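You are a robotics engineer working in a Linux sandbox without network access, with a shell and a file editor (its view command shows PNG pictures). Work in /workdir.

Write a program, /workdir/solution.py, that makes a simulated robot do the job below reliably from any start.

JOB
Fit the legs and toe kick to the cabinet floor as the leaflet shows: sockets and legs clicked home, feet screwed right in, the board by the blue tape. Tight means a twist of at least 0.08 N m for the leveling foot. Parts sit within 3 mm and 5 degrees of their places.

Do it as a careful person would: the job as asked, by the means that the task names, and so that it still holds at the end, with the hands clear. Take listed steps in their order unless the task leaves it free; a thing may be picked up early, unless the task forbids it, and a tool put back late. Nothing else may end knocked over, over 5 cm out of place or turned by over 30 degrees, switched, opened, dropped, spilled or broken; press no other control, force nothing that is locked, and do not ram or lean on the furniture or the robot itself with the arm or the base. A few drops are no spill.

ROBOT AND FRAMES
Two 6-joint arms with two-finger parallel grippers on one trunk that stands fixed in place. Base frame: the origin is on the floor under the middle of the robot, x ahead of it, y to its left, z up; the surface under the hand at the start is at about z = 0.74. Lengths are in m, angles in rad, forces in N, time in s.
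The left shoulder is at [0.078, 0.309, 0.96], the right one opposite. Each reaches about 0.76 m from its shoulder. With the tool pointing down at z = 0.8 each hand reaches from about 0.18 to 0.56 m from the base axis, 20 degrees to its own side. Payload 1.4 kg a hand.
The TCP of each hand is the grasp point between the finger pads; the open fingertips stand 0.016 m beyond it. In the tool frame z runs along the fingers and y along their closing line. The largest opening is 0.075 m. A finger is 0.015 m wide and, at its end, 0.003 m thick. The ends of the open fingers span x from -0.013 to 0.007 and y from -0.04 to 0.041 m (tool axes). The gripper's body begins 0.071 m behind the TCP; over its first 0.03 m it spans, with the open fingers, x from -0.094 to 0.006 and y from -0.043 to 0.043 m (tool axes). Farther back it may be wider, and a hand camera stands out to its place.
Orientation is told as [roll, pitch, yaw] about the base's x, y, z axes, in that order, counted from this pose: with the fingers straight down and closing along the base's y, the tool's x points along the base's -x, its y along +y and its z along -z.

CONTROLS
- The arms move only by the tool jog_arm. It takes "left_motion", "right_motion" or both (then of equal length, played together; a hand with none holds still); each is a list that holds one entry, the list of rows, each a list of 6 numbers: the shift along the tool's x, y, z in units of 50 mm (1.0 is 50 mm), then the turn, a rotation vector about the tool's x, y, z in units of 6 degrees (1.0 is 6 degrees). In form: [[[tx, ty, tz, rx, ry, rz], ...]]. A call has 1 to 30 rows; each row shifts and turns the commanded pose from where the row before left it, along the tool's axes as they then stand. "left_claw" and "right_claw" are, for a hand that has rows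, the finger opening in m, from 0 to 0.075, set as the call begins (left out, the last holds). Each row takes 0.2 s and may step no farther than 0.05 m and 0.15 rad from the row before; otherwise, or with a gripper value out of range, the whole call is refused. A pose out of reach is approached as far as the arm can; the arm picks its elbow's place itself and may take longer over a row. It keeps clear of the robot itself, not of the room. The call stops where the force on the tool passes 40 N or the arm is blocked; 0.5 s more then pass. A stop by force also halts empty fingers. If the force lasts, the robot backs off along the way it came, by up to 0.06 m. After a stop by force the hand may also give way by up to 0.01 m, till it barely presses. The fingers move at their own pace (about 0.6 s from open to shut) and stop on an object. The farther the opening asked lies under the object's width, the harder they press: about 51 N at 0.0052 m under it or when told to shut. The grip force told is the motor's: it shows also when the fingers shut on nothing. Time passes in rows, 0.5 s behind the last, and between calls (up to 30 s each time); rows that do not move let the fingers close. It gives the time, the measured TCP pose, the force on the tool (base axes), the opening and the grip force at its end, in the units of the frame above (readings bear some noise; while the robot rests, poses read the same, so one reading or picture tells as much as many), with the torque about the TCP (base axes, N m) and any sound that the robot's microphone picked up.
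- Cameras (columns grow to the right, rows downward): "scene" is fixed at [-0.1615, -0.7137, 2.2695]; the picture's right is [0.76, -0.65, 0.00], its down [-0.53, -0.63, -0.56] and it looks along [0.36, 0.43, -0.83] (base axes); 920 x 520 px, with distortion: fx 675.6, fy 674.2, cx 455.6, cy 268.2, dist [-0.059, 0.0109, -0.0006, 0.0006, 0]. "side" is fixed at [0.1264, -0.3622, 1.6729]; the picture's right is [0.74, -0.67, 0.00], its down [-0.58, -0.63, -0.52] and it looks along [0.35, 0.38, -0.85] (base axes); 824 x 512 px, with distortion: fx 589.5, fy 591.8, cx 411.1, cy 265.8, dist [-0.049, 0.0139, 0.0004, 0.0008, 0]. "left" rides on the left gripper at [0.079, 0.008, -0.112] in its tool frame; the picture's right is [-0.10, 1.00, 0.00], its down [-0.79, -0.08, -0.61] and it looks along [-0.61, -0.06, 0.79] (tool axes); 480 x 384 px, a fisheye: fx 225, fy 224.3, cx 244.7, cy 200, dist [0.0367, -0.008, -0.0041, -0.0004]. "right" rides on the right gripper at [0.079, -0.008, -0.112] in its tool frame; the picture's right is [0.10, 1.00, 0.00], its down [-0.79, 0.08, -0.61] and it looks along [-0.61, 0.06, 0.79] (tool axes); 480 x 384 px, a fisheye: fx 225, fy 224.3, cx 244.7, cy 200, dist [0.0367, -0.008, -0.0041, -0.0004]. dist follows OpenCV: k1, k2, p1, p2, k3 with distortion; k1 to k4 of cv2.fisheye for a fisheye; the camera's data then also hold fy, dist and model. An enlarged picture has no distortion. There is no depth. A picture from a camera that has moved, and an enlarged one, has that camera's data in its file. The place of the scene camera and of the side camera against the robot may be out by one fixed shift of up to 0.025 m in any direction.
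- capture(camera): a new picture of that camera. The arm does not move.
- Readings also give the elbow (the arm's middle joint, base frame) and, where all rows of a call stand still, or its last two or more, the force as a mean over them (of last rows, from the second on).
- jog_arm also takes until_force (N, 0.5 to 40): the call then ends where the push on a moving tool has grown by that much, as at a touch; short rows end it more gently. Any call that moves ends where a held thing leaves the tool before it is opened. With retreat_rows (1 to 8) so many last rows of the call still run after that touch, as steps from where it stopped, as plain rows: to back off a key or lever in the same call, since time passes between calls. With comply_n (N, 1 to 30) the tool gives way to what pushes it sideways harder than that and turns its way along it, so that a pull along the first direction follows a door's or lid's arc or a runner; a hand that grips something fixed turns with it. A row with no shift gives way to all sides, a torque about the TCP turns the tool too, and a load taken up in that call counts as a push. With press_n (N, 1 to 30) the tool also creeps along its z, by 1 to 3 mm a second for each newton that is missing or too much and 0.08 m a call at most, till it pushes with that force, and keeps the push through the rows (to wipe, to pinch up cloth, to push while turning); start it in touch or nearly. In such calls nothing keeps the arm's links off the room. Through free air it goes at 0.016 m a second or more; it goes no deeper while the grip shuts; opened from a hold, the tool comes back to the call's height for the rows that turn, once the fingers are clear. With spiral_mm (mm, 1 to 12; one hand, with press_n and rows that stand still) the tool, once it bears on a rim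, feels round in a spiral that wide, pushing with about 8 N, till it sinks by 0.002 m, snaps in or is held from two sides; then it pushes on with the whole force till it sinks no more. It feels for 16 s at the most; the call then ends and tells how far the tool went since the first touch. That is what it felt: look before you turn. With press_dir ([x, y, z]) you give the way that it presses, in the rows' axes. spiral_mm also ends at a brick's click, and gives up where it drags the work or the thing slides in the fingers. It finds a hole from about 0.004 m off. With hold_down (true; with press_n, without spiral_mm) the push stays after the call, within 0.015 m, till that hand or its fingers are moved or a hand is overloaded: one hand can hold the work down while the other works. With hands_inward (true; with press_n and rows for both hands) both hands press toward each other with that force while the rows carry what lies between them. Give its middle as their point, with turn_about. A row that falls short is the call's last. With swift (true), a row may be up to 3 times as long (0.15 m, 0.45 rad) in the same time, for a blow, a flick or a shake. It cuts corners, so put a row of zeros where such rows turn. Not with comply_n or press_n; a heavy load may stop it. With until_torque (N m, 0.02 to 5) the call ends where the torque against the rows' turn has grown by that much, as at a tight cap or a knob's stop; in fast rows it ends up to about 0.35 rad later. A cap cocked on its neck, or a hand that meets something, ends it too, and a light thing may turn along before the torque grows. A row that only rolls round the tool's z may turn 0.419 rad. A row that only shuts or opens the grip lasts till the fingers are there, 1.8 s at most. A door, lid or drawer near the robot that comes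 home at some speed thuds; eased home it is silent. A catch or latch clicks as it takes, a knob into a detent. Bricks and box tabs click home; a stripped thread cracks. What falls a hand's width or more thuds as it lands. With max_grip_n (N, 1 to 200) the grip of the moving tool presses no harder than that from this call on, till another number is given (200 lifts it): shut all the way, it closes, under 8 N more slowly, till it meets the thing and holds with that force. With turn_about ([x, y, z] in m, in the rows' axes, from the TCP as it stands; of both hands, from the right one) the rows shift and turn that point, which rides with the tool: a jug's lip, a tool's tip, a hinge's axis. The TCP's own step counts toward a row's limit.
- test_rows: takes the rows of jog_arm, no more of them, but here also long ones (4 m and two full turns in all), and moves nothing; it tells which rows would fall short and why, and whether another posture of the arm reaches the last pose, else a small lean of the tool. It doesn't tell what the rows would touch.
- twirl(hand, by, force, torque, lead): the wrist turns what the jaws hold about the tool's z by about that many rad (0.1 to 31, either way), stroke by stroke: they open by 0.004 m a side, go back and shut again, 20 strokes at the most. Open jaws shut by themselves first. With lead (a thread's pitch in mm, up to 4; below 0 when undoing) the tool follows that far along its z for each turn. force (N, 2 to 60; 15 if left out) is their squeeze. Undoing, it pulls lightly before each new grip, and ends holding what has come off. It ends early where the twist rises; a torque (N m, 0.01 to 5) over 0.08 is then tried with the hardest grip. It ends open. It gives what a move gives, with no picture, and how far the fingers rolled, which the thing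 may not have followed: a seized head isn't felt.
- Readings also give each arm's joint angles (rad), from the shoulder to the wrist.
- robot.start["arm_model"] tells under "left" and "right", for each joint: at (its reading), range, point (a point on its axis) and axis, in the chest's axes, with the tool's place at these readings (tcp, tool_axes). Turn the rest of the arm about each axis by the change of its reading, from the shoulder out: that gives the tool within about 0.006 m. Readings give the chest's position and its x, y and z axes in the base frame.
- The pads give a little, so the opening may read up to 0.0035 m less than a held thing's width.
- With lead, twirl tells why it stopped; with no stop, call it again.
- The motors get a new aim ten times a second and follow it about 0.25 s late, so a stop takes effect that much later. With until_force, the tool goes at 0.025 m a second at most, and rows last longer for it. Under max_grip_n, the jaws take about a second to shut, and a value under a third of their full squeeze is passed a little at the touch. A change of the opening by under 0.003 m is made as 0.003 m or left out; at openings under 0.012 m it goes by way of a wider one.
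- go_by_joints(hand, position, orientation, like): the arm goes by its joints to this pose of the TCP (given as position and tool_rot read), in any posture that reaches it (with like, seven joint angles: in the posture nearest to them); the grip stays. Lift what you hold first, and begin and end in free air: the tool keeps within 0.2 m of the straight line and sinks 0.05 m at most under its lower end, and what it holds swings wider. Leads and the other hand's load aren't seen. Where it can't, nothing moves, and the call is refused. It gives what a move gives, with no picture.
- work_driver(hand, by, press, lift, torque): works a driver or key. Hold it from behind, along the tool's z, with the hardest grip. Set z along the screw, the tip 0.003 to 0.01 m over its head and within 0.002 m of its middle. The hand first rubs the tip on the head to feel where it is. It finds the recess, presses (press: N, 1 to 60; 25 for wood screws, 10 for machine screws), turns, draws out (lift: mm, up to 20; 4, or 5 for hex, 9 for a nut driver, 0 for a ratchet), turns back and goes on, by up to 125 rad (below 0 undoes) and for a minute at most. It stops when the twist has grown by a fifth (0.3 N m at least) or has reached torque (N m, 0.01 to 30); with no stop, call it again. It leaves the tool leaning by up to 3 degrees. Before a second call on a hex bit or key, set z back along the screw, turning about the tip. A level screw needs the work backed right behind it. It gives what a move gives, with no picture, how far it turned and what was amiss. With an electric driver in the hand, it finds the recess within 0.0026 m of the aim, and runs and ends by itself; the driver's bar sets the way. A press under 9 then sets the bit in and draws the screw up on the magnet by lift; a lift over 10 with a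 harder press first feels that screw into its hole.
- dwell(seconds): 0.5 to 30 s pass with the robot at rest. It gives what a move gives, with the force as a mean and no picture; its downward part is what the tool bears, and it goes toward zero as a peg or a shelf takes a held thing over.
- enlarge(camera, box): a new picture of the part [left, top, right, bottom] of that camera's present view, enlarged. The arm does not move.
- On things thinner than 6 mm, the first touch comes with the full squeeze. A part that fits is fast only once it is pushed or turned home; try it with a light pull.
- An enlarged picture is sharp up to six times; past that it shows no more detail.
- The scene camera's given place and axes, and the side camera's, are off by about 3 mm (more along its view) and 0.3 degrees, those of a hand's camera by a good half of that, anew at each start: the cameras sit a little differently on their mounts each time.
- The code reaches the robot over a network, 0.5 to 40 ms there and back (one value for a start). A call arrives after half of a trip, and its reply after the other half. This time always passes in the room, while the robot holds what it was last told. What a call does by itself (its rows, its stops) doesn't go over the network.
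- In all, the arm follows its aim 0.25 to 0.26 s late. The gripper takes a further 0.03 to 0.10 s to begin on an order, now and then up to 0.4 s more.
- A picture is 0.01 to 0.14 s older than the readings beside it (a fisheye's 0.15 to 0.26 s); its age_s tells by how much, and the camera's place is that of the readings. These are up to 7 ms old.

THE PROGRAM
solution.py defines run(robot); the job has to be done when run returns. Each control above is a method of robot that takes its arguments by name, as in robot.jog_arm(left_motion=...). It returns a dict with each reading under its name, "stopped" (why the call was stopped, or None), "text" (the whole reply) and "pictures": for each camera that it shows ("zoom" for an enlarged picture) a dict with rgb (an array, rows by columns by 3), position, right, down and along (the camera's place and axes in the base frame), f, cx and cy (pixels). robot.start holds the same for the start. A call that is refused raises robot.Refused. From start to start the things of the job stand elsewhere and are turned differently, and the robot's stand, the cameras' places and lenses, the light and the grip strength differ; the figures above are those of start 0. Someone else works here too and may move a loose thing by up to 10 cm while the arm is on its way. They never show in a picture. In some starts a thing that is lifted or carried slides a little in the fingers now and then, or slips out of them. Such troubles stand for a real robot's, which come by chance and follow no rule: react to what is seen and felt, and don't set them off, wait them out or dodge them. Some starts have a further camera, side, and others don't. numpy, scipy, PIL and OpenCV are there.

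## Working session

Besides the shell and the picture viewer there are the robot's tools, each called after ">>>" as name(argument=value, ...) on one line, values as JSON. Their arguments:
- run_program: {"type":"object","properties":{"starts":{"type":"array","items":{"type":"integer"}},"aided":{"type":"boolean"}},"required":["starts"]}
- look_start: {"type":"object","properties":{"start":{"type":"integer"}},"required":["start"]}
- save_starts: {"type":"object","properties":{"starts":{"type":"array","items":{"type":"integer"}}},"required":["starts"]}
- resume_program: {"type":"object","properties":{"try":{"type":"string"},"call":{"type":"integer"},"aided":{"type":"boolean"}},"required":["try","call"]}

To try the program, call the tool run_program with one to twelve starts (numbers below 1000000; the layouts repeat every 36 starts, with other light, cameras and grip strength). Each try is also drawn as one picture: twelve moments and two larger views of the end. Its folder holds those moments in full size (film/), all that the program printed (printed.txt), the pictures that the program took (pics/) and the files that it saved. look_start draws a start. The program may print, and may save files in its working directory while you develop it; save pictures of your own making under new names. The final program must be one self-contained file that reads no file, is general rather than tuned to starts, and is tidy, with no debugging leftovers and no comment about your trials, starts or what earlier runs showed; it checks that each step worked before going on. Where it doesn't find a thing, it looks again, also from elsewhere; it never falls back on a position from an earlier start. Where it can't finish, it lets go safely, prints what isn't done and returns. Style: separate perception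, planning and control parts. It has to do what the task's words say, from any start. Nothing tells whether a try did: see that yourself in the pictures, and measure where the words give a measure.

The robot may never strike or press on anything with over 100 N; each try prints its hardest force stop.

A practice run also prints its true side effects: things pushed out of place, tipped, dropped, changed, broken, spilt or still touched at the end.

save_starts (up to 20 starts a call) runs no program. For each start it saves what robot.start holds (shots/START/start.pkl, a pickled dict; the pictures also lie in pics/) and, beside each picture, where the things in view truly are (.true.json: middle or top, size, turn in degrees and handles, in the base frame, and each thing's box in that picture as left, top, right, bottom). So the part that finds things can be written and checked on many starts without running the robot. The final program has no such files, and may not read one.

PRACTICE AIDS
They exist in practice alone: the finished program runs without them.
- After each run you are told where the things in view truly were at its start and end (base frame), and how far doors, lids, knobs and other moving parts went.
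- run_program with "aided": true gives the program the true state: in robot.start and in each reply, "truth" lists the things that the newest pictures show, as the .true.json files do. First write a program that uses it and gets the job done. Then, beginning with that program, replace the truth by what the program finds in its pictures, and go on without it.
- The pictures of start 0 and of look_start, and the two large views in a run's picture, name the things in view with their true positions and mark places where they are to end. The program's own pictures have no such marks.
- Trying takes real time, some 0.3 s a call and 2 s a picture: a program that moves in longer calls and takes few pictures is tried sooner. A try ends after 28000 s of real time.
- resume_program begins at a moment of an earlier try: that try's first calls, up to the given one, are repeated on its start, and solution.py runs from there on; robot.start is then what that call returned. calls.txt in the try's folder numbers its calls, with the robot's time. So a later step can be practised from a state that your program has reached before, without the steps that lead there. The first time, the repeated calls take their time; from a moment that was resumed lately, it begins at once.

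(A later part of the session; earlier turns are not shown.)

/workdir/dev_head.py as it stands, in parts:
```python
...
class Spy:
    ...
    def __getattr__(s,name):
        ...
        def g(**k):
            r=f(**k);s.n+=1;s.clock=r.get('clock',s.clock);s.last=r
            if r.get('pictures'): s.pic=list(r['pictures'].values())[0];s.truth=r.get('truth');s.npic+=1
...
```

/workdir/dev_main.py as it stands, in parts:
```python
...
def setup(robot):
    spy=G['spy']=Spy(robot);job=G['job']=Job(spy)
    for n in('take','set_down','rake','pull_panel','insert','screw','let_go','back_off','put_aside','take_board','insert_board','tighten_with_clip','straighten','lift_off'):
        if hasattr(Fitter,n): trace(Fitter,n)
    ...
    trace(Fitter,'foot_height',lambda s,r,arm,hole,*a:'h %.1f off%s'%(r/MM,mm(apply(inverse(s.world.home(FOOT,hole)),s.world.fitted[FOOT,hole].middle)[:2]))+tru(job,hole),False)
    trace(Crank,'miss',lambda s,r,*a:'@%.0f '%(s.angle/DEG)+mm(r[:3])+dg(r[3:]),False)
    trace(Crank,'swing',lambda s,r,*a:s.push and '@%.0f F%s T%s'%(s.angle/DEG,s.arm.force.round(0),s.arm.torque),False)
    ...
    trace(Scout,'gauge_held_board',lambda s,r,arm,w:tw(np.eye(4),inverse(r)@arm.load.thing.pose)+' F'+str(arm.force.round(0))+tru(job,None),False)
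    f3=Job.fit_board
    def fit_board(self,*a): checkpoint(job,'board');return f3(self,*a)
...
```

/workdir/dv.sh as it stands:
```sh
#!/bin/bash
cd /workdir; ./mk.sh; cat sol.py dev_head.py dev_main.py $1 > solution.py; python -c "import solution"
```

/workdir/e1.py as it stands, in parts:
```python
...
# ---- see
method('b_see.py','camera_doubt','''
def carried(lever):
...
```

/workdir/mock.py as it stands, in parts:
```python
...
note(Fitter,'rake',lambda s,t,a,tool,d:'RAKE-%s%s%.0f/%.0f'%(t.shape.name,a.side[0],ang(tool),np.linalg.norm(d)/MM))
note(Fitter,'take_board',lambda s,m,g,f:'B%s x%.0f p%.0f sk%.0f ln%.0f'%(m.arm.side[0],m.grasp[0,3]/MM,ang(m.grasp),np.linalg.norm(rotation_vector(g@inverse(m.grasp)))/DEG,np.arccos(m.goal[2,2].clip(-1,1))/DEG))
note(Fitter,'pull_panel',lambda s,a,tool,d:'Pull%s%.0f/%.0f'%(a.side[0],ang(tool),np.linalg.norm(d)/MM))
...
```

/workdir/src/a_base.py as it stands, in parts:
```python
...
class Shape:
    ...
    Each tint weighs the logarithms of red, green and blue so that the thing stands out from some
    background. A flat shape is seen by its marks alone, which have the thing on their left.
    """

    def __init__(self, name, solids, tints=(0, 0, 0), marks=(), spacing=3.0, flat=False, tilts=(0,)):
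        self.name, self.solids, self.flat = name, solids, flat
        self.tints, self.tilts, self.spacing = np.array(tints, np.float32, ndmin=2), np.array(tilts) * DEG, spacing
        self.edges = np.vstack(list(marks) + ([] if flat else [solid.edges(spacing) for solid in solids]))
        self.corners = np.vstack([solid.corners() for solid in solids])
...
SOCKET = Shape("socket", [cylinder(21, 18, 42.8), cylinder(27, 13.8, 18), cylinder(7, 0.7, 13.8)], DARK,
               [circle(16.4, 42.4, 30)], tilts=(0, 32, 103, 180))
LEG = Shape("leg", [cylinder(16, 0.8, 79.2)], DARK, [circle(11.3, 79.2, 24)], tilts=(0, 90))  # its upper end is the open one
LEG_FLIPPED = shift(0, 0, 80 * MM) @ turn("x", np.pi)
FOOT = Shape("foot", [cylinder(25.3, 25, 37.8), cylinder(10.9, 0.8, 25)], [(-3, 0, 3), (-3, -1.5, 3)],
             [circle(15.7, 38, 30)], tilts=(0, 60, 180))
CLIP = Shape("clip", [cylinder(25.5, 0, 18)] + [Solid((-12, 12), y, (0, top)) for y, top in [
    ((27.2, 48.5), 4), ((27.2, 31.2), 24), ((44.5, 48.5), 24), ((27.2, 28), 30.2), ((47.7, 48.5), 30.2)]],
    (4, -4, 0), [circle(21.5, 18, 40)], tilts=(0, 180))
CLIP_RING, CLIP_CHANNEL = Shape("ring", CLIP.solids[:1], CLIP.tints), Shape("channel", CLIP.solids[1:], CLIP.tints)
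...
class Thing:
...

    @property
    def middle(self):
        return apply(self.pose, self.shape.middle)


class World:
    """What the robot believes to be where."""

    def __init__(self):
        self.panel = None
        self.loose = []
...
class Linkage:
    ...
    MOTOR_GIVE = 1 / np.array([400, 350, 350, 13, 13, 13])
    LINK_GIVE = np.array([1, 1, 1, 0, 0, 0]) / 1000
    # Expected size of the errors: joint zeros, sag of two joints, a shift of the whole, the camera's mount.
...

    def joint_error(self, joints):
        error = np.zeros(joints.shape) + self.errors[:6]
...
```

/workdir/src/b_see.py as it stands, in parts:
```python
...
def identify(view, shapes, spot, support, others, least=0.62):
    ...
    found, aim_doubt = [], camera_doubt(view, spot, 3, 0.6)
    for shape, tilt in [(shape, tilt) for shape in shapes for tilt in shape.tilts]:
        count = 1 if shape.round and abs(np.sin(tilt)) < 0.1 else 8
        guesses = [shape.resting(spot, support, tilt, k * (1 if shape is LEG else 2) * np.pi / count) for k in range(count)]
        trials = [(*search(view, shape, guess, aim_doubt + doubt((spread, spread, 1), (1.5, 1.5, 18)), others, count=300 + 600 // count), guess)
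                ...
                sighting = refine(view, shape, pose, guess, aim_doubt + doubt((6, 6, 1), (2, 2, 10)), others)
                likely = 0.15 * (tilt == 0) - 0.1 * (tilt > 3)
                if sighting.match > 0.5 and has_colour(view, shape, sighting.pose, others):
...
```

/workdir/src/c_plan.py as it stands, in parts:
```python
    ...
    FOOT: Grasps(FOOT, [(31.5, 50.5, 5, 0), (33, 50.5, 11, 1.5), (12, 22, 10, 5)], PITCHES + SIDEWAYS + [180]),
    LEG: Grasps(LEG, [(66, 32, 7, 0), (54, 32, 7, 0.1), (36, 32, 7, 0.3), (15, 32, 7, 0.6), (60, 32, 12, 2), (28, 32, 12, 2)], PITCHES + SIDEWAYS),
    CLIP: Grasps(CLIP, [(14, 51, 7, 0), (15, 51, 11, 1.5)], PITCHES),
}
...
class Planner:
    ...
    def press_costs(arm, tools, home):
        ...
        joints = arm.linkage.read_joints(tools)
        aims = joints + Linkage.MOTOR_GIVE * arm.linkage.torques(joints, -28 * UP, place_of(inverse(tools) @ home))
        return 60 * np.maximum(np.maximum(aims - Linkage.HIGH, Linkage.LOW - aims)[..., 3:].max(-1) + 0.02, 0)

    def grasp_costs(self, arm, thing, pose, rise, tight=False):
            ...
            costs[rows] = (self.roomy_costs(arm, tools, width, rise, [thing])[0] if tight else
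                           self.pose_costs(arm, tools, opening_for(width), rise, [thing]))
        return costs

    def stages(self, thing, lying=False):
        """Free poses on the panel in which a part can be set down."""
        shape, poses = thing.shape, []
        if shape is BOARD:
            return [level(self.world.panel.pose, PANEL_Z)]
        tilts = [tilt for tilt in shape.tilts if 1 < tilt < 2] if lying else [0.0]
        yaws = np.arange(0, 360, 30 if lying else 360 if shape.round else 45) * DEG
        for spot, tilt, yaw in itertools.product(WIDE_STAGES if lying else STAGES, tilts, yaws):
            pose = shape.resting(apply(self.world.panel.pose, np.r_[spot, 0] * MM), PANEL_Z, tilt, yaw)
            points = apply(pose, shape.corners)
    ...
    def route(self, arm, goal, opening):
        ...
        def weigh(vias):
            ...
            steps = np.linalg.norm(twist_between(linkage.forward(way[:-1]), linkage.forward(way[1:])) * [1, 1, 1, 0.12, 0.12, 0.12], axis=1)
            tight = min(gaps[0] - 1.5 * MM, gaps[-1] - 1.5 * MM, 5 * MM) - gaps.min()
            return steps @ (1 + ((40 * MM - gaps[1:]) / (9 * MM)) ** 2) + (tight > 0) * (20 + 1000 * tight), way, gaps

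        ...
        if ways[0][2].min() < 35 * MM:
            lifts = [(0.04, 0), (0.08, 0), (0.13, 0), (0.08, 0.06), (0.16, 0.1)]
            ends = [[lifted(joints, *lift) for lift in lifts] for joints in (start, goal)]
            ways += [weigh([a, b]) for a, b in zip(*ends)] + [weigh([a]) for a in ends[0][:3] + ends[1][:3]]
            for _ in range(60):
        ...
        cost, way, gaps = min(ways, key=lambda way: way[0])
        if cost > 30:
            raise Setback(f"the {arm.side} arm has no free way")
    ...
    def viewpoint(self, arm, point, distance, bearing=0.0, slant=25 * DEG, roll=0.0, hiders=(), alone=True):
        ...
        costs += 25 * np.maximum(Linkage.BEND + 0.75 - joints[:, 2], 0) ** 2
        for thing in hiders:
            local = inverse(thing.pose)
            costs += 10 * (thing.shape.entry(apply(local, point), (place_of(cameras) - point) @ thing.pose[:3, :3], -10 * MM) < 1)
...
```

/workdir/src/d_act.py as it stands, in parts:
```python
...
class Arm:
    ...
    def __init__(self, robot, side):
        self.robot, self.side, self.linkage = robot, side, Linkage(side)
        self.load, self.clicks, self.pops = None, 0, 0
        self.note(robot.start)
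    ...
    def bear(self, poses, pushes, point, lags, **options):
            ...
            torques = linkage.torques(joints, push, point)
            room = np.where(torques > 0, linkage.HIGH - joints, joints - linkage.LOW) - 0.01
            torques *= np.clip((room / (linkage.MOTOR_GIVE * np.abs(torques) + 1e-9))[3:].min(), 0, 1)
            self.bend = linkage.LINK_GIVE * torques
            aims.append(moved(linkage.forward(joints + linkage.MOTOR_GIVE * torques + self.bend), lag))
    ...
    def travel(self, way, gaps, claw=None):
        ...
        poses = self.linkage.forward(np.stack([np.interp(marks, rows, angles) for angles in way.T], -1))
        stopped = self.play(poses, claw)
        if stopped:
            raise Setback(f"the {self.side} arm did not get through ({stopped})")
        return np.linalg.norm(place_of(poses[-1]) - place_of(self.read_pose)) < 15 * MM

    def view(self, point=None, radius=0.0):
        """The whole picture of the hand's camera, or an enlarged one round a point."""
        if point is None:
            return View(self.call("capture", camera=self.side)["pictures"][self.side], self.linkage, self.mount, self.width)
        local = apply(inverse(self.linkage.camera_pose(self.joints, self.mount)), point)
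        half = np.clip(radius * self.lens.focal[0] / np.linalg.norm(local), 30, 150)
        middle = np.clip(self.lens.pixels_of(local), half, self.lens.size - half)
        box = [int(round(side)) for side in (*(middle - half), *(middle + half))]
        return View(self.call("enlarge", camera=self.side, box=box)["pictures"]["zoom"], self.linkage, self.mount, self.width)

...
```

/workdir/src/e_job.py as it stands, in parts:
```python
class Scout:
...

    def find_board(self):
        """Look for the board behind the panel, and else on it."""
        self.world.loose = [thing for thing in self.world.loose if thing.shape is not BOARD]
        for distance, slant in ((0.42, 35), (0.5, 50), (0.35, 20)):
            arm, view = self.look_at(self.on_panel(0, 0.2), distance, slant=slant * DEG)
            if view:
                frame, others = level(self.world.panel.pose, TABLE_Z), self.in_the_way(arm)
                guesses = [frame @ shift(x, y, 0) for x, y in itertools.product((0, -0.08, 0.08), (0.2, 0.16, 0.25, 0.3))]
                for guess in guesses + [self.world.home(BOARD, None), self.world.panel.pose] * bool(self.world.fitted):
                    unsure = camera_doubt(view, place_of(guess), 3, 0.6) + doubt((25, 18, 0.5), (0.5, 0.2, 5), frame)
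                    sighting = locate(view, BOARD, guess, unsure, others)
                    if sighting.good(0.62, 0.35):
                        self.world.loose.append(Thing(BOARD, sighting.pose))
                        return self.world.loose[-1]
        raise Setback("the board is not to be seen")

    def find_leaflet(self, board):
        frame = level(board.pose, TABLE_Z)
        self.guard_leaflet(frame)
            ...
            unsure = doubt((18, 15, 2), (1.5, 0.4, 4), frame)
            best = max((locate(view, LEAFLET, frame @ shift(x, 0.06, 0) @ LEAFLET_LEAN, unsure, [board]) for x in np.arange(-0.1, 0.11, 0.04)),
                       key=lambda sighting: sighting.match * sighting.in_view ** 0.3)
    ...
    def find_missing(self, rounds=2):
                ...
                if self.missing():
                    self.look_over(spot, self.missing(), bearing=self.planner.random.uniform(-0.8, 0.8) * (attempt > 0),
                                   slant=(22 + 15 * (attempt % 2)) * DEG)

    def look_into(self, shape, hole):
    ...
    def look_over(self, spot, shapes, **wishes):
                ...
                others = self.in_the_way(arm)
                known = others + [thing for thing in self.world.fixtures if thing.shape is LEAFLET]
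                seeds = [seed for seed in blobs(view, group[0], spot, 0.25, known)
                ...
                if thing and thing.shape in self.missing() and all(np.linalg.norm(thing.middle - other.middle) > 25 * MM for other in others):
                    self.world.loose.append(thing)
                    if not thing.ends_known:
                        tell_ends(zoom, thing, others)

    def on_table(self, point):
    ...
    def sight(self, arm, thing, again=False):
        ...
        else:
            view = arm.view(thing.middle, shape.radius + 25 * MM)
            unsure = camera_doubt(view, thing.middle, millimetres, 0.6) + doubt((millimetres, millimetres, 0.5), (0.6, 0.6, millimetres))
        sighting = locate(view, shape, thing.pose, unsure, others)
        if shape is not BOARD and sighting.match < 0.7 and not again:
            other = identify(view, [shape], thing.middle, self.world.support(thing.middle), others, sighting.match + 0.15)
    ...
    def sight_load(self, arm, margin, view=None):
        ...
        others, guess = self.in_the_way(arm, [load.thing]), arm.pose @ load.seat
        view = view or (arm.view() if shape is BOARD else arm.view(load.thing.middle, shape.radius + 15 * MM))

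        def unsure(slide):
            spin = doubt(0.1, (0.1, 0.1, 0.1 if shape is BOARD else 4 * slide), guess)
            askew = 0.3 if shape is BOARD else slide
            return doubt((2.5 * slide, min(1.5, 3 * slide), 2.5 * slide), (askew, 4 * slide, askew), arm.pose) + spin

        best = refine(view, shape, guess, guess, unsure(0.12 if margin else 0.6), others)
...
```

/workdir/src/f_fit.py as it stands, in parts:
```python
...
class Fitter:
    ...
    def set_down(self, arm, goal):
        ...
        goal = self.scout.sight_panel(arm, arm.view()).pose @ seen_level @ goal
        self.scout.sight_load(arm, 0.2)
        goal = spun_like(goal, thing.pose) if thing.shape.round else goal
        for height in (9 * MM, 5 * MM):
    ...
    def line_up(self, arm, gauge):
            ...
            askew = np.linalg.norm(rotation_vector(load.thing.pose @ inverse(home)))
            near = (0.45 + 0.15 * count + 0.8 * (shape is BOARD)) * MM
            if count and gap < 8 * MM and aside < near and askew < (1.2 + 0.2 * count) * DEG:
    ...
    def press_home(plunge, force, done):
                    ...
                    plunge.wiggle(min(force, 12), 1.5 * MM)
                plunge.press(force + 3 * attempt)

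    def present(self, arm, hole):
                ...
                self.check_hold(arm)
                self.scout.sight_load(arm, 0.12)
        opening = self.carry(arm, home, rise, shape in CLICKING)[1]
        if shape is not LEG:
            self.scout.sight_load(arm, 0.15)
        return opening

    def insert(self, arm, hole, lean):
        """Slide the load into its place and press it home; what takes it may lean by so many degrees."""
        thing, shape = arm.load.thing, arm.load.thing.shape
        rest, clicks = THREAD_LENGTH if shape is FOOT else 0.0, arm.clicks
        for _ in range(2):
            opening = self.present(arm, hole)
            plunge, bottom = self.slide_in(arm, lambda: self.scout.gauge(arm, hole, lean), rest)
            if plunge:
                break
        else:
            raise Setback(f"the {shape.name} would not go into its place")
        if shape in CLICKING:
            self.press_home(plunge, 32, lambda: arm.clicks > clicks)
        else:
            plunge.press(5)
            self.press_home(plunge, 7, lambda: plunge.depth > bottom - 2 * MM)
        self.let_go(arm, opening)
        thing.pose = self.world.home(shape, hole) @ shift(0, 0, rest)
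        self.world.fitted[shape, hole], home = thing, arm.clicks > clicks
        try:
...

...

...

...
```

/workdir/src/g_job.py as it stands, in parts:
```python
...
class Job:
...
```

```bash
cd /workdir; cat > e2.py <<'E'
from ed import *
# ---- resting poses
sub('a_base.py','''    background. A flat shape is seen by its marks alone, which have the thing on their left.
''','''    background. A flat shape is seen by its marks alone, which have the thing on their left.
    Besides upright, it may rest in the attitudes that a tilt and a spin before it give, in degrees.
''')
sub('a_base.py',"flat=False, tilts=(0,)):","flat=False, rests=()):")
sub('a_base.py',"""        self.tints, self.tilts, self.spacing = np.array(tints, np.float32, ndmin=2), np.array(tilts) * DEG, spacing
""","""        self.tints, self.spacing = np.array(tints, np.float32, ndmin=2), spacing
        self.rests = [turn("y", tilt * DEG) @ turn("z", spin * DEG) for tilt, spin in [(0, 0), *rests]]
""")
method('a_base.py','resting','''
    def resting(self, spot, support, rest, yaw=0.0):
        """The pose in which it rests in that attitude on a level support, with its middle over the spot."""
        pose = turn("z", yaw) @ rest
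        return shift(*(spot[:2] - apply(pose, self.middle)[:2]), support - apply(pose, self.corners)[:, 2].min()) @ pose
''')
sub('a_base.py',"tilts=(0, 32, 103, 180))","rests=[(32, 0), (103, 0), (180, 0)])")
sub('a_base.py',"tilts=(0, 90))","rests=[(90, 0)])")
sub('a_base.py',"tilts=(0, 60, 180))","rests=[(60, 0), (180, 0)])")
sub('a_base.py',"tilts=(0, 180))","rests=[(90, -17), (90, -163), (167, 90)])")
sub('b_see.py',"""    for shape, tilt in [(shape, tilt) for shape in shapes for tilt in shape.tilts]:
""","""    for shape, rest in [(shape, rest) for shape in shapes for rest in shape.rests]:
        tilt = lean_of(rest)
""")
sub('b_see.py',"shape.resting(spot, support, tilt, k","shape.resting(spot, support, rest, k")
sub('b_see.py',"likely = 0.15 * (tilt == 0) - 0.1 * (tilt > 3)","likely = 0.15 * (tilt == 0 and shape.round) - 0.1 * (tilt > 3)")
sub('c_plan.py',"""        tilts = [tilt for tilt in shape.tilts if 1 < tilt < 2] if lying else [0.0]
""","""        rests = [rest for rest in shape.rests if 1 < lean_of(rest) < 2] if lying else shape.rests[:1]
""")
sub('c_plan.py',"for spot, tilt, yaw in itertools.product(WIDE_STAGES if lying else STAGES, tilts, yaws):","for spot, rest, yaw in itertools.product(WIDE_STAGES if lying else STAGES, rests, yaws):")
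sub('c_plan.py',"PANEL_Z, tilt, yaw)","PANEL_Z, rest, yaw)")
sub('c_plan.py',"CLIP: Grasps(CLIP, [(14, 51, 7, 0), (15, 51, 11, 1.5)], PITCHES),","CLIP: Grasps(CLIP, [(11.5, 51, 7, -1.2), (14, 51, 7, 0), (9, 51, 7, 1), (15, 51, 11, 2.5)], PITCHES + SIDEWAYS),")
sub('c_plan.py',"[(66, 32, 7, 0), (54, 32, 7, 0.1), (36, 32, 7, 0.3), (15, 32, 7, 0.6), (60, 32, 12, 2), (28, 32, 12, 2)], PITCHES + SIDEWAYS),",
 "[(64, 32, 4, -0.6), (52, 32, 4, -0.8), (66, 32, 7, 0.2), (54, 32, 7, 0.1), (36, 32, 7, 0.3), (15, 32, 7, 0.6),\n                      (60, 32, 12, 3), (28, 32, 12, 3)], PITCHES + SIDEWAYS),")
# ---- the robot's beam hides things
sub('c_plan.py',"""                           self.pose_costs(arm, tools, opening_for(width), rise, [thing]))
        return costs
""","""                           self.pose_costs(arm, tools, opening_for(width), rise, [thing]))
        middle = apply(pose, thing.shape.middle)
        sights = place_of(pose @ grasps.poses @ shift(*CAMERA)).reshape(-1, 3) - middle
        return costs + 15 * (ROBOT_BEAM.entry(middle, sights, -15 * MM) < 1).reshape(costs.shape)
""")
sub('c_plan.py',"        for thing in hiders:\n","        for thing in [*hiders, self.world.fixtures[0]]:\n")
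# ---- pressing
sub('a_base.py',"""    LINK_GIVE = np""","""    MOST_GIVE = 0.33  # the robot takes a wrist that gives more than this for blocked
    LINK_GIVE = np""")
sub('c_plan.py',"""        aims = joints + Linkage.MOTOR_GIVE * arm.linkage.torques(joints, -28 * UP, place_of(inverse(tools) @ home))
        return 60 * np.maximum(np.maximum(aims - Linkage.HIGH, Linkage.LOW - aims)[..., 3:].max(-1) + 0.02, 0)
""","""        gives = Linkage.MOTOR_GIVE * arm.linkage.torques(joints, -28 * UP, place_of(inverse(tools) @ home))
        return 60 * np.maximum((np.abs(gives) - arm.linkage.room(joints, gives))[..., 3:].max(-1) + 0.01, 0)
""")
sub('a_base.py',"""    def joint_error(self""",'''    def room(self, joints, senses):
        """How far each joint's aim may lead in that sense."""
        return np.minimum(np.where(senses > 0, self.HIGH - joints, joints - self.LOW) - 0.01, self.MOST_GIVE)

    def joint_error(self''')
sub('d_act.py',"""            room = np.where(torques > 0, linkage.HIGH - joints, joints - linkage.LOW) - 0.01
            torques *= np.clip((room / (linkage.MOTOR_GIVE * np.abs(torques) + 1e-9))[3:].min(), 0, 1)
""","""            torques *= np.clip((linkage.room(joints, torques) / (linkage.MOTOR_GIVE * np.abs(torques) + 1e-9))[3:].min(), 0, 1)
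""")
method('d_act.py','press','''
    def press(self, force, done=lambda: False):
        """Raise the push step by step, to that force or until it is done."""
        for push in np.minimum(np.arange(5, force + 10, 5), force):
            if done() or self.go(self.depth, push):
                return
''')
sub('f_fit.py',"plunge.press(force + 3 * attempt)","plunge.press(force + 3 * attempt, done)")
# ---- carrying low
sub('c_plan.py',"""            tight = min(gaps[0]""","""            drops = np.maximum(place_of(linkage.forward(way[1:]) @ arm.load.seat)[:, 2] - TABLE_Z - 50 * MM, 0) if arm.load else 0.0
            tight = min(gaps[0]""")
sub('c_plan.py',"return steps @ (1 + ((40 * MM - gaps[1:]) / (9 * MM)) ** 2) + (tight > 0)","return steps @ (1 + ((40 * MM - gaps[1:]) / (9 * MM)) ** 2 + drops / (12 * MM)) + (tight > 0)")
sub('c_plan.py',"lifts = [(0.04, 0), (0.08, 0), (0.13, 0), (0.08, 0.06), (0.16, 0.1)]","lifts = [(0.02, 0), (0.045, 0), (0.08, 0), (0.13, 0), (0.08, 0.06), (0.16, 0.1)]")
sub('c_plan.py',"ends[0][:3] + ends[1][:3]","ends[0][:4] + ends[1][:4]")
sub('c_plan.py',"        if cost > 30:","        if cost > 35:")
# ---- a stuck arm
sub('d_act.py',"self.load, self.clicks, self.pops = None, 0, 0","self.load, self.clicks, self.pops, self.stalls = None, 0, 0, 0")
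sub('d_act.py',"""        stopped = self.play(poses, claw)
        if stopped:
            raise Setback(f"the {self.side} arm did not get through ({stopped})")
        return np.linalg.norm(place_of(poses[-1]) - place_of(self.read_pose)) < 15 * MM
""",'''        stopped = self.play(poses, claw)
        self.stalls = 0 if np.linalg.norm(place_of(poses[-1]) - place_of(self.read_pose)) < 15 * MM else self.stalls + 1
        if stopped:
            raise Setback(f"the {self.side} arm did not get through ({stopped})")
        return not self.stalls

    def unwind(self, joints):
        """Go by the joints to a posture, for an arm that no longer follows its rows."""
        pose, self.stalls = self.linkage.forward(joints), 0
        angles = Rotation.from_matrix((pose @ inverse(FINGERS_DOWN))[:3, :3]).as_euler("xyz")
        self.note(self.call("go_by_joints", hand=self.side, position=place_of(pose).tolist(), orientation=angles.tolist(),
                            like=np.insert(joints, 2, 0).tolist()))
        self.aim = self.read_pose
''')
# ---- survey
sub('e_job.py',"for x in np.arange(-0.1, 0.11, 0.04)),","for x in np.arange(-0.16, 0.17, 0.04)),")
sub('e_job.py',"known = others + [thing for thing in self.world.fixtures if thing.shape is LEAFLET]","known = others + [thing for thing in self.world.fixtures if thing.shape is LEAFLET and CLIP not in group]")
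sub('e_job.py',"""                    self.look_over(spot, self.missing(), bearing=self.planner.random.uniform(-0.8, 0.8) * (attempt > 0),
                                   slant=(22 + 15 * (attempt % 2)) * DEG)
""","""                    bearing, slant = self.planner.random.uniform((-50, -10), (50, 45)) if attempt else (0, 22)
                    self.look_over(spot, self.missing(), bearing=bearing * DEG, slant=slant * DEG)
""")
method('e_job.py','find_board','''
    def find_board(self):
        """Look for the board behind the panel, and else on it. It is measured against the panel."""
        self.world.loose = [thing for thing in self.world.loose if thing.shape is not BOARD]
        for distance, slant in ((0.42, 35), (0.5, 50), (0.35, 20)):
            arm, view = self.look_at(self.on_panel(0, 0.17), distance, slant=slant * DEG)
            if view and self.match_panel(arm, view):
                panel, others = self.world.panel.pose, self.in_the_way(arm)
                spots = itertools.product((0, -0.08, 0.08), (0.2, 0.16, 0.25, 0.3))
                guesses = [panel @ shift(x, y, TABLE_Z - PANEL_Z) for x, y in spots]
                for guess in guesses + [self.world.home(BOARD, None), panel] * bool(self.world.fitted):
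                    sighting = locate(view, BOARD, guess, doubt((25, 18, 1), (0.7, 0.3, 5), panel), others)
                    if sighting.good(0.62, 0.25):
                        self.world.move_panel(level(panel, PANEL_Z))
                        self.world.loose.append(Thing(BOARD, self.world.panel.pose @ inverse(panel) @ sighting.pose))
                        return self.world.loose[-1]
        raise Setback("the board is not to be seen")
''')
sub('e_job.py',"""        if shape is BOARD:
            view, unsure = arm.view(), doubt((millimetres, millimetres, 0.3), (0.1, 0.1, millimetres / 5), thing.pose)
        else:
            view = arm.view(thing.middle, shape.radius + 25 * MM)
            unsure = camera_doubt(view, thing.middle, millimetres, 0.6) + doubt((millimetres, millimetres, 0.5), (0.6, 0.6, millimetres))
""","""        view = arm.view(thing.middle, shape.radius + 25 * MM)
        unsure = camera_doubt(view, thing.middle, millimetres, 0.6) + doubt((millimetres, millimetres, 0.5), (0.6, 0.6, millimetres))
""")
sub('e_job.py',"        if shape is not BOARD and sighting.match < 0.7 and not again:","        if sighting.match < 0.7 and (not again or sighting.match < 0.5):")
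sub('e_job.py',"view = view or (arm.view() if shape is BOARD else arm.view(load.thing.middle, shape.radius + 15 * MM))","view = view or arm.view(load.thing.middle, shape.radius + 15 * MM)")
sub('e_job.py',"""            spin = doubt(0.1, (0.1, 0.1, 0.1 if shape is BOARD else 4 * slide), guess)
            askew = 0.3 if shape is BOARD else slide
            return doubt((2.5 * slide, min(1.5, 3 * slide), 2.5 * slide), (askew, 4 * slide, askew), arm.pose) + spin
""","""            spin = doubt(0.1, (0.1, 0.1, 4 * slide), guess)
            return doubt((2.5 * slide, min(1.5, 3 * slide), 2.5 * slide), (slide, 4 * slide, slide), arm.pose) + spin
""")
# ---- fitter
method('f_fit.py','take','''
    def seize(self, move):
        """Close the fingers on a loose thing; returns the opening with which they came."""
        arm, thing = move.arm, move.thing
        opening = self.planner.roomy_costs(arm, (thing.pose @ move.grasp)[None], move.width, HOVER, [thing])[1][0]
        self.close_in(arm, thing, move.grasp, opening, lambda again: self.scout.sight(arm, thing, again))
        arm.grip()
        self.world.loose.remove(thing)
        arm.load = Load(thing, inverse(arm.pose) @ thing.pose, move.width)
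        arm.load.seat[1, 3] -= apply(arm.load.seat, thing.shape.middle)[1]
        return opening

    def take(self, move):
        arm, thing, opening = move.arm, move.thing, self.seize(move)
        if not arm.holds(move.width) or arm.steer(self.planner.above(arm, arm.pose, HOVER), 8 * MM, until_force=14):
            self.world.lose(thing)
            self.let_go(arm, opening)
            raise Setback(f"the {thing.shape.name} did not come up with the hand")
        self.check_hold(arm)
        if not self.scout.sight_load(arm, 0.0):
            raise Setback(f"the {thing.shape.name} in the hand can't be made out")
        aside = np.clip(apply(arm.load.seat, thing.shape.middle)[1], -2 * MM, 2 * MM)
        arm.linkage.errors[12] -= aside / 2
        arm.load.seat[1, 3] -= aside / 2
''')
sub('f_fit.py',"""        self.scout.sight_load(arm, 0.2)
        goal = spun_like""","""        if thing.shape is not BOARD:
            self.scout.sight_load(arm, 0.2)
        goal = spun_like""")
sub('f_fit.py',"""        self.world.loose.append(thing)
        self.scout.sight(arm, thing)
""","""        self.world.loose.append(thing)
        if thing.shape is not BOARD:
            self.scout.sight(arm, thing)
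""")
sub('f_fit.py',"self.scout.sight_load(arm, 0.12)","self.scout.sight_load(arm, 0.18)")
sub('f_fit.py',"self.scout.sight_load(arm, 0.15)","self.scout.sight_load(arm, 0.22)")
sub('f_fit.py',"near = (0.45 + 0.15 * count","near = (0.45 + 0.2 * count")
method('f_fit.py','insert','''
    def insert(self, arm, hole, lean):
        """Slide the load into its place and press it home; what takes it may lean by so many degrees."""
        shape, clicks = arm.load.thing.shape, arm.clicks
        rest = THREAD_LENGTH if shape is FOOT else 0.0
        for _ in range(2):
            opening = self.present(arm, hole)
            plunge, bottom = self.slide_in(arm, lambda: self.scout.gauge(arm, hole, lean), rest)
            if plunge:
                break
        else:
            raise Setback(f"the {shape.name} would not go into its place")
        if shape in CLICKING:
            self.press_home(plunge, 32, lambda: arm.clicks > clicks)
        else:
            plunge.press(5)
            self.press_home(plunge, 7, lambda: plunge.depth > bottom - 2 * MM)
        unheard = shape in CLICKING and arm.clicks <= clicks
        self.leave(arm, hole, opening, rest, -np.inf if unheard else 3.5 * MM, arm.clicks > clicks)

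    def press_again(self, move, hole):
        """Grip a part that stands in its place without having clicked, and press it home."""
        arm, opening = move.arm, self.seize(move)
        self.check_hold(arm)
        clicks = arm.clicks
        self.press_home(Plunge(arm, place_of(arm.load.seat)), 32, lambda: arm.clicks > clicks)
        self.leave(arm, hole, opening, 0.0, (3.5 if arm.clicks > clicks else 1.5) * MM, arm.clicks > clicks)

    def leave(self, arm, hole, opening, rest, tolerance, clicked):
        """Let go of a part in its place, and see that it stands within the tolerance of its rest height."""
        thing, shape, home = arm.load.thing, arm.load.thing.shape, clicked
        self.let_go(arm, opening)
        thing.pose = self.world.home(shape, hole) @ shift(0, 0, rest)
        self.world.fitted[shape, hole] = thing
        try:
            height = self.scout.height_of_fitted(arm, shape, hole, rise=2.5 if clicked else 5)
            home = clicked if height is None else height < rest + tolerance
        finally:
            if not home:
                self.world.unfit(shape, hole)
        if not home:
            raise Setback(f"the {shape.name} did not go right home")
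''')
method('f_fit.py','take_board','''
    def take_board(self, move, pinch, force):
        """Pinch the board with that force, keep it upright while it rises out of its stand, and only then grip it hard.

        From above the board shows poorly, so the hand finds its way by the panel.
        """
        arm, board = move.arm, move.thing
        local = inverse(self.world.panel.pose) @ board.pose

        def measure(again):
            self.scout.match_panel(arm, arm.view())
            board.pose = self.world.panel.pose @ local

        self.close_in(arm, board, pinch, BOARD_OPENING, measure)
        start = arm.pose
        arm.grip(force)
        self.world.loose.remove(board)
        arm.load = Load(board, inverse(move.grasp), move.width)
        for rise in np.arange(0, 37, 6) * MM:
            arm.steer(self.planner.above(arm, start, rise), step=3 * MM, rest=1)
        arm.grip()
        self.check_hold(arm)
''')
# ---- job
sub('g_job.py',"""        if move is None:
            self.fitter.rake(*self.planner.rake(things))
        else:
""","""        if move is None:
            self.fitter.rake(*self.planner.rake(things))
        elif move.final and shape in CLICKING and attempt % 3 < 2 and move.thing.sunk_into(home):
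            self.fitter.press_again(move, hole)
        else:
""")
sub('a_base.py',"""        return apply(self.pose, self.shape.middle)

""",'''        return apply(self.pose, self.shape.middle)

    def sunk_into(self, home):
        """Whether it stands in that home, if not all the way down."""
        x, y, z = place_of(inverse(home) @ self.pose)
        return np.hypot(x, y) < 6 * MM and z < DEPTH[self.shape] - 3 * MM and lean_of(self.pose, home) < 7 * DEG

''')
method('g_job.py','fit_board','''
    def fit_board(self, attempt):
        """Take the board and put it in; one that is in hand from an earlier try is taken anew only now and then."""
        holder = next((arm for arm in self.arms if arm.load), None)
        if holder and attempt % 4 == 3:
            holder = self.fitter.put_aside(holder)
        if not holder:
            move, pinch = self.planner.board_move(self.scout.find_board(), self.world.home(BOARD, None))
            self.fitter.take_board(move, pinch, 18 + 12 * attempt)
            holder = move.arm
        self.fitter.insert_board(holder)
''')
sub('g_job.py',"""            self.fitter.back_off(arm)
        if self.world.panel:
            self.scout.check_panel()
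        for arm in self.arms:
            if arm.load:
                self.fitter.put_aside(arm)
""","""            self.fitter.back_off(arm)
            if arm.stalls > 2 and not arm.load:
                arm.unwind(PARKED)
        if self.world.panel:
            self.scout.check_panel()
        for arm in self.arms:
            if arm.load and arm.load.thing.shape is not BOARD:
                self.fitter.put_aside(arm)
""")
sub('g_job.py',"""                raise Setback(f"the {arm.side} hand still holds a {arm.load.thing.shape.name}")
""","""                self.fitter.back_off(arm)
                self.fitter.put_aside(arm)
""")
E
python e2.py; ./mk.sh; cat mock.py
```

```text
# kinematic mock: python mock.py "[layouts]" [verbose]
import sys,os,types,pickle,time
os.environ['OMP_NUM_THREADS']='1'
from lib_truth import truth
src=open('/workdir/sol.py').read()
M=types.ModuleType('m');sys.modules['m']=M;exec(compile(src,'sol.py','exec'),M.__dict__)
from m import *
np.set_printoptions(precision=3,suppress=True,linewidth=200)
SH={'leg socket':SOCKET,'cabinet leg':LEG,'leveling foot':FOOT,'toe kick clip':CLIP,'toe kick board':BOARD}
START=pickle.load(open('/workdir/shots/0/start.pkl','rb'))
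class Fake:
    Refused=KeyError
    def __init__(s):
        s.start=START;s.t=0;s.n=0;s.pics=0;s.arms={}
    def capture(s,camera): return {'pictures':START['pictures']}
    def jog_arm(s,**k):
        h='left' if 'left_motion' in k else 'right';a=s.arms[h];T=a.aim.copy();rows=k[h+'_motion'][0];assert len(rows)<=30
        for r in rows:
            assert np.linalg.norm(r[:3])<=1.0001 and np.linalg.norm(r[3:])*6*DEG<=.15
            S=shift(*np.array(r[:3])*.05);S[:3,:3]=Rotation.from_rotvec(np.array(r[3:])*6*DEG).as_matrix();T=T@S
        q=np.clip(a.linkage.backward(T),Linkage.LOW,Linkage.HIGH);T=a.linkage.forward(q);s.t+=.2*len(rows)+.5;s.n+=1
        return {h+'_position':T[:3,3],h+'_tool_rot':Rotation.from_matrix((T@FINGERS_DOWN)[:3,:3]).as_euler('xyz'),h+'_force':[0,0,0],h+'_wrist_torque':[0,0,0],h+'_width':k.get(h+'_claw',a.width),'stopped':None}
def view(s,point=None,radius=0):
    s.robot.pics+=1;v=types.SimpleNamespace(linkage=s.linkage,pose=s.linkage.camera_pose(s.joints,s.mount));v.eye=place_of(v.pose);return v
Arm.view=view
def press(s,*a,**k): s.arm.clicks+=1
Plunge.press=press
_grip=Arm.grip
def grip(s,*a): _grip(s,*a);s.width=.04
Arm.grip=grip;Arm.holds=lambda s,w:s.width==.04
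M.locate=lambda v,sh,g,c,o=():Sighting(g.copy(),doubt(.2,.1),1,1,1)
M.refine=lambda v,sh,p,g,c,o=():Sighting(g.copy(),doubt(.2,.1),1,1,1)
def ct(s,w,h): return wrap(2*DEG-max(0,s.world.turned[h]-1085*DEG))
Scout.clip_turn=ct
_h=Scout.height_of_fitted
def hf(s,arm,shape,hole,*a,**k):
    if shape is FOOT: s.world.fitted[shape,hole].pose=s.world.home(shape,hole)@shift(0,0,max(0,.009*(1-s.world.turned[hole]/(6*np.pi))))
    return _h(s,arm,shape,hole,*a,**k)
Scout.height_of_fitted=hf
Crank.added_twist=property(lambda s:.2*(s.height==0 and len(s.twists)>28 or s.push==0 and s.height==0))
LOST=[]
_lose=World.lose
def lose(s,t): t.shape is BOARD or LOST.append(t);_lose(s,t)
World.lose=lose
def fm(s,*a,**k):
    s.world.loose+=LOST;LOST.clear();s.world.last_seen=None
Scout.find_missing=fm;Scout.look_into=lambda *a:None
LINE=[]
def note(cls,name,f):
    g=getattr(cls,name)
    def h(s,*a,**k):
        LINE.append(f(s,*a));return g(s,*a,**k)
    setattr(cls,name,h)
ang=lambda T:np.arccos(-T[2,2].clip(-1,1))/DEG
note(Fitter,'take',lambda s,m:m.thing.shape.name[0].upper()+m.arm.side[0]+('%.0f'%ang(m.grasp) if m.final else '%.0f'%ang(m.thing.pose@m.grasp)+('_' if m.goal[2,2]<.5 else '^')))
note(Fitter,'rake',lambda s,t,a,tool,d:'RAKE-%s%s%.0f/%.0f'%(t.shape.name,a.side[0],ang(tool),np.linalg.norm(d)/MM))
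note(Fitter,'take_board',lambda s,m,g,f:'B%s x%.0f p%.0f sk%.0f ln%.0f'%(m.arm.side[0],m.grasp[0,3]/MM,ang(m.grasp),np.linalg.norm(rotation_vector(g@inverse(m.grasp)))/DEG,np.arccos(m.goal[2,2].clip(-1,1))/DEG))
note(Fitter,'pull_panel',lambda s,a,tool,d:'Pull%s%.0f/%.0f'%(a.side[0],ang(tool),np.linalg.norm(d)/MM))
Scout.check_panel=lambda s:None
_st=Planner.stroke
def st(s,f):
    a,g,sw=r=_st(s,f);LINE.append('(%s%.0f/%.0f)'%(a.side[0],ang(g),sw/DEG));return r
Planner.stroke=st
M.print=lambda *a:LINE.append('<<'+' '.join(map(str,a))+'>>')
def make(s,rng=None):
    r=Fake();job=Job(r);r.arms={a.side:a for a in job.arms};W=job.world;W.ground=TABLE_Z;T=truth(s)
    f=[t for t in T if t['name']=='cabinet floor'][0];W.panel=Thing(PANEL,shift(*f['centre'][:2],PANEL_Z)@turn('z',f['yaw']*DEG))
    for t in T:
        if t['name'] in SH:
            sh=SH[t['name']];tilt=min(sh.tilts,key=lambda a:abs(a-t['tilt']*DEG));W.loose.append(Thing(sh,sh.resting(np.array(t['centre']),TABLE_Z,tilt,t['yaw']*DEG)))
            if sh is BOARD: W.fixtures.append(Thing(LEAFLET,W.loose[-1].pose@shift({5:-.08,34:-.08,0:.047,7:.09}.get(s,0),.06,0)@LEAFLET_LEAN))
    rack=find_rack(W.panel,W.at_hand(SOCKET))
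    if rack is not None: W.fixtures+=[Thing(RACK,rack),Thing(RACK,rack@shift(RACK_SPAN,0,0))]
    if rng is not None:
        for a in job.arms: a.linkage.errors=rng.normal(size=17)*Linkage.ERROR_SIZE*.8
    return job
if __name__=='__main__':
  for s in eval(sys.argv[1]):
    t0=time.time();LINE.clear();job=make(s,np.random.default_rng(s+int(sys.argv[3])) if len(sys.argv)>3 else None);job.TRIES=3
    job.persist(job.make_room);job.work();job.persist(job.withdraw)
    L=LINE if len(sys.argv)>2 and sys.argv[2]=='1' else [x for x in LINE if x[0] in'<BP' or 'RAKE' in x]
    print(s,'fit',len(job.world.fitted),'n%d t%.0f'%(job.arms[0].robot.n,job.arms[0].robot.t),*L,'%.0fs'%(time.time()-t0),flush=True)
```

```bash
cd /workdir; python - <<'E'
s=open('mock.py').read()
s=s.replace("tilt=min(sh.tilts,key=lambda a:abs(a-t['tilt']*DEG));W.loose","tilt=min(sh.rests,key=lambda a:abs(lean_of(a)-t['tilt']*DEG));tilt=sh.rests[np.random.randint(1,4) if t['centre'][0]>.5 else 3] if sh is CLIP and os.environ.get('FLIP') else tilt;W.loose")
s=s.replace("a.linkage.errors=rng.normal(size=17)*Linkage.ERROR_SIZE*.8","L=a.linkage;L.errors=rng.normal(size=17)*Linkage.ERROR_SIZE*.9;L.errors[8:11]=0;L.errors[8:11]=place_of(L.forward(L.USUAL)-L.true_pose(L.USUAL))")
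s=s.replace("def lose(s,t): t.shape is BOARD or LOST.append(t);_lose(s,t)","def lose(s,t): t.shape is BOARD or LOST.append(t);_lose(s,t)\nScout.find_board=lambda s:s.world.at_hand(BOARD)[0]")
open('mock.py','w').write(s)
E
(FLIP=1 python mock.py "[0,3,5,9]" 1 > m0.txt 2>&1 &) ; python mock.py "range(0,36,3)" 0 1 2>&1 | cut -c1-250; sleep 20; cat m0.txt | cut -c1-300
```

```text
Still running in the background as job /tmp/bash_jobs.1000/f0337e80b6ee (pid 9591).
```

```bash
cd /workdir; cat m0.txt | cut -c1-300; cat /tmp/bash_jobs.1000/f0337e80b6ee/stdout; ps aux | grep mock | head
```

```text
0 fit 4 n119 t245 Pulll20/19 Sl28 Sl10 Sl10 Sl28 RAKE-clipr54/70 RAKE-clipl54/30 RAKE-clipr54/50 RAKE-clipr54/30 RAKE-clipl54/70 <<Setback: a clip is out of reach.>> <<Setback: a clip is out of reach.>> <<Setback: a clip is out of reach.>> 108s
3 fit 5 n75 t142 Sl28 Sl0 Sl0 Sl0 Cr55 <<Setback: a clip is out of reach.>> <<Setback: a clip is out of reach.>> <<Setback: a clip is out of reach.>> 66s
5 fit 15 n618 t1334 Pulll20/16 Sl28 Sl0 Sl10 Sl28 Cr55 RAKE-clipr40/70 RAKE-clipr40/70 Cr31_ Cr41^ Cl10 Ll50^ Lr28 Ll50^ Ll10 Ll0_ Ll55 Ll0_ Ll55 Fr28 (r30/120) Fl36 (l10/120) Fr0 (r0/120) Fr55 (l0/120) Bl x-2 p20 sk27 ln1 161s
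9 fit 4 n83 t162 Sl20 Sl0 Sl0 Sl10 RAKE-clipr54/50 RAKE-clipl54/70 <<Setback: a clip is out of reach.>> <<Setback: a clip is out of reach.>> <<Setback: a clip is out of reach.>> 76s
agent     9620  0.0  0.0   4320  2668 ?        S    18:38   0:00 grep mock
```

```bash
cd /workdir; cat > x23.py <<'E'
import mock,time
from mock import *
job=make(3);P=job.planner;W=job.world;g=GRASPS[CLIP];th=W.at_hand(CLIP)[0]
al=np.degrees(np.arccos(-g.poses[:,0,2,2].clip(-1,1)))*np.sign(-g.poses[:,0,2,0]);print(len(al))
def best(poses):
    t=time.time();c=np.min([P.grasp_costs(a,th,p,HOVER)[:,0] for a in job.arms for p in poses],0);return c
spot=apply(W.panel.pose,np.array([.06,-.045,0]));yaws=np.arange(0,360,30)*DEG
C={n:best([CLIP.resting(spot,PANEL_Z,r,y) for y in yaws]) for n,r in zip(('up','s1','s2','down'),CLIP.rests)}
for n,c in C.items(): print(n,{int(round(a)):round(float(c[np.abs(al-a)<.1].min()),1) for a in np.unique(al.round()) if np.isfinite(c[np.abs(al-a)<.1].min())})
for a,b in (('up','s1'),('down','s1'),('down','s2')):
    c=C[a]+C[b];print(a,b,np.isfinite(c).sum(),c.min(),al[c.argmin()])
E
python x23.py; cat /tmp/bash_jobs.1000/f0337e80b6ee/stdout
```

```text
1154
up {-40: 1.9, -30: 1.1, -20: 0.6, -10: 0.3, 0: 0.1, 10: 0.3, 20: 0.7, 28: 1.1, 36: 1.5, 44: 2.1, 50: 2.5, 55: 2.8, 59: 3.3}
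s1 {-120: 3.8, -105: 3.0, -90: 2.5, -75: 3.3, 55: 4.1, 59: 3.8, 64: 3.5, 70: 3.2, 80: 2.8, 90: 2.5, 105: 3.3}
s2 {-120: 3.8, -105: 3.0, -90: 2.5, -75: 3.3, 55: 4.1, 59: 3.8, 64: 3.5, 70: 3.2, 80: 2.8, 90: 2.5, 105: 3.3}
down {-135: 2.8, -120: 3.6, 130: 2.5, 140: 2.1, 150: 1.7}
up s1 2 6.887394554969462 55.00000000000001
down s1 0 inf -49.999999999999986
down s2 0 inf -49.999999999999986
```

```bash
cd /workdir; sed -i 's/rests=\[(90, -17), (90, -163), (167, 90)\]/rests=[(90, -17), (90, -163), (167, 90), (90, -90)]/' src/a_base.py; ./mk.sh; sed -i "s/('up','s1','s2','down'),CLIP/('up','s1','s2','down','ch'),CLIP/; s/('down','s2')):/('down','ch'),('up','ch')):/" x23.py; python x23.py | tail -5;  cat /tmp/bash_jobs.1000/f0337e80b6ee/stdout
```

```text
ch {-135: 1.7, -120: 0.8, -105: 0.3, -90: 0.0, -75: 0.1, -60: 0.6, -50: 1.0, -40: 1.6, -30: 2.3, -20: 3.5, 36: 2.4, 44: 1.8, 50: 1.4, 55: 1.1, 59: 0.9, 64: 0.6, 70: 0.4, 80: 0.1, 90: 0.0, 105: 0.1, 120: 0.6, 130: 1.0, 140: 1.6, 150: 2.3}
up s1 2 6.887394554969462 55.00000000000001
down s1 0 inf -49.999999999999986
down ch 3 5.889316807238398 -135.0
up ch 96 3.3538102490447463 -29.99999999999998
```

```bash
cd /workdir; cat > e2.py <<'E'
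from ed import *
sub('c_plan.py',"(15, 51, 11, 2.5)], PITCHES + SIDEWAYS),","(15, 51, 11, 2.5)], PITCHES + SIDEWAYS + [-145, 160]),")
sub('c_plan.py',"if 1 < lean_of(rest) < 2] if lying","if 1 < lean_of(rest) < 3] if lying")
sub('g_job.py',"""        holder = next((arm for arm in self.arms if arm.load), None)
        if holder and attempt % 4 == 3:
            holder = self.fitter.put_aside(holder)
        if not holder:
            move, pinch = self.planner.board_move(self.scout.find_board(), self.world.home(BOARD, None))
            self.fitter.take_board(move, pinch, 18 + 12 * attempt)
            holder = move.arm
        self.fitter.insert_board(holder)
""","""        if attempt % 4 == 3 and self.holder:
            self.fitter.put_aside(self.holder)
        if not self.holder:
            move, pinch = self.planner.board_move(self.scout.find_board(), self.world.home(BOARD, None))
            self.fitter.take_board(move, pinch, 18 + 12 * attempt)
        self.fitter.insert_board(self.holder)
""")
sub('g_job.py',"""    # ---------------------------------------------------------------- the steps
""","""    @property
    def holder(self):
        return next((arm for arm in self.arms if arm.load), None)

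    # ---------------------------------------------------------------- the steps
""")
sub('dev_head.py',"r=f(**k);s.n+=1;","assert s.n<G.get('cap',3000),'cap';r=f(**k);s.n+=1;")
sub('dev_main.py',"for n in('take','set_down',","for n in('take','press_again','set_down',")
sub('dev_main.py',"    trace(Crank,'miss'","    trace(Fitter,'leave',None)\n    trace(Scout,'height_of_fitted',lambda s,r,arm,shape,hole,*a:'' if shape is FOOT else 'h %s'%(r and round(r/MM,1))+tru(job,hole),False)\n    trace(Arm,'unwind')\n    trace(Crank,'miss'")
sub('dev_main.py',"""    f3=Job.fit_board""","""    def after_fb(s,r):
        return tw(np.eye(4),inverse(s.world.panel.pose)@r.pose)+tru(job,None)
    trace(Scout,'find_board',after_fb,False)
    f3=Job.fit_board""")
E
python e2.py; cat > dev_b.py <<'E'
@guarded
def run(robot):
    job=setup(robot);G['cap']=800
    try:
        if job.persist(job.prepare):
            for t in job.world.loose: log(brief(t),t.ends_known)
            log('panel',mm(place_of(job.world.panel.pose)),'%.1f'%(yaw_of(job.world.panel.pose)/DEG),[mm(a.linkage.errors[8:11]) for a in job.arms],len([t for t in job.world.fixtures if t.shape is LEAFLET]))
            G['verbose']=1;checkpoint(job,'room');job.TRIES=4
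            globals()['CLIP_LEAD']=0.0
            if job.persist(job.make_room) and all(job.persist(job.fit,sh,h) for sh in(SOCKET,CLIP) for h in CLIP_HOLES):
                W=job.world
                for sh in (LEG,FOOT):
                    for h in HOLES: W.fitted[sh,h]=Thing(sh,W.home(sh,h))
                job.persist(job.fit_board)
        if not job.persist(job.withdraw): job.give_up()
    finally: finish(job)
E
./dv.sh dev_b.py; (FLIP=1 timeout 560 python mock.py "[3,9]" 1 > m0.txt 2>&1 &) ; sleep 200; cat /tmp/bash_jobs.1000/f0337e80b6ee/stdout m0.txt | cut -c1-300
```

```text
3 fit 15 n560 t1213 Sl28 Sl0 Sl0 Sl0 Cr55 Cr33_ Cl55 Ll50 Ll50 Ll0_ Ll55 Ll30_ Lr50 Fr10 (r5/120) Fl36 (l0/120) Fr0 (r0/120) Fr28 (l0/120) Bl x-3 p20 sk12 ln0 120s
```

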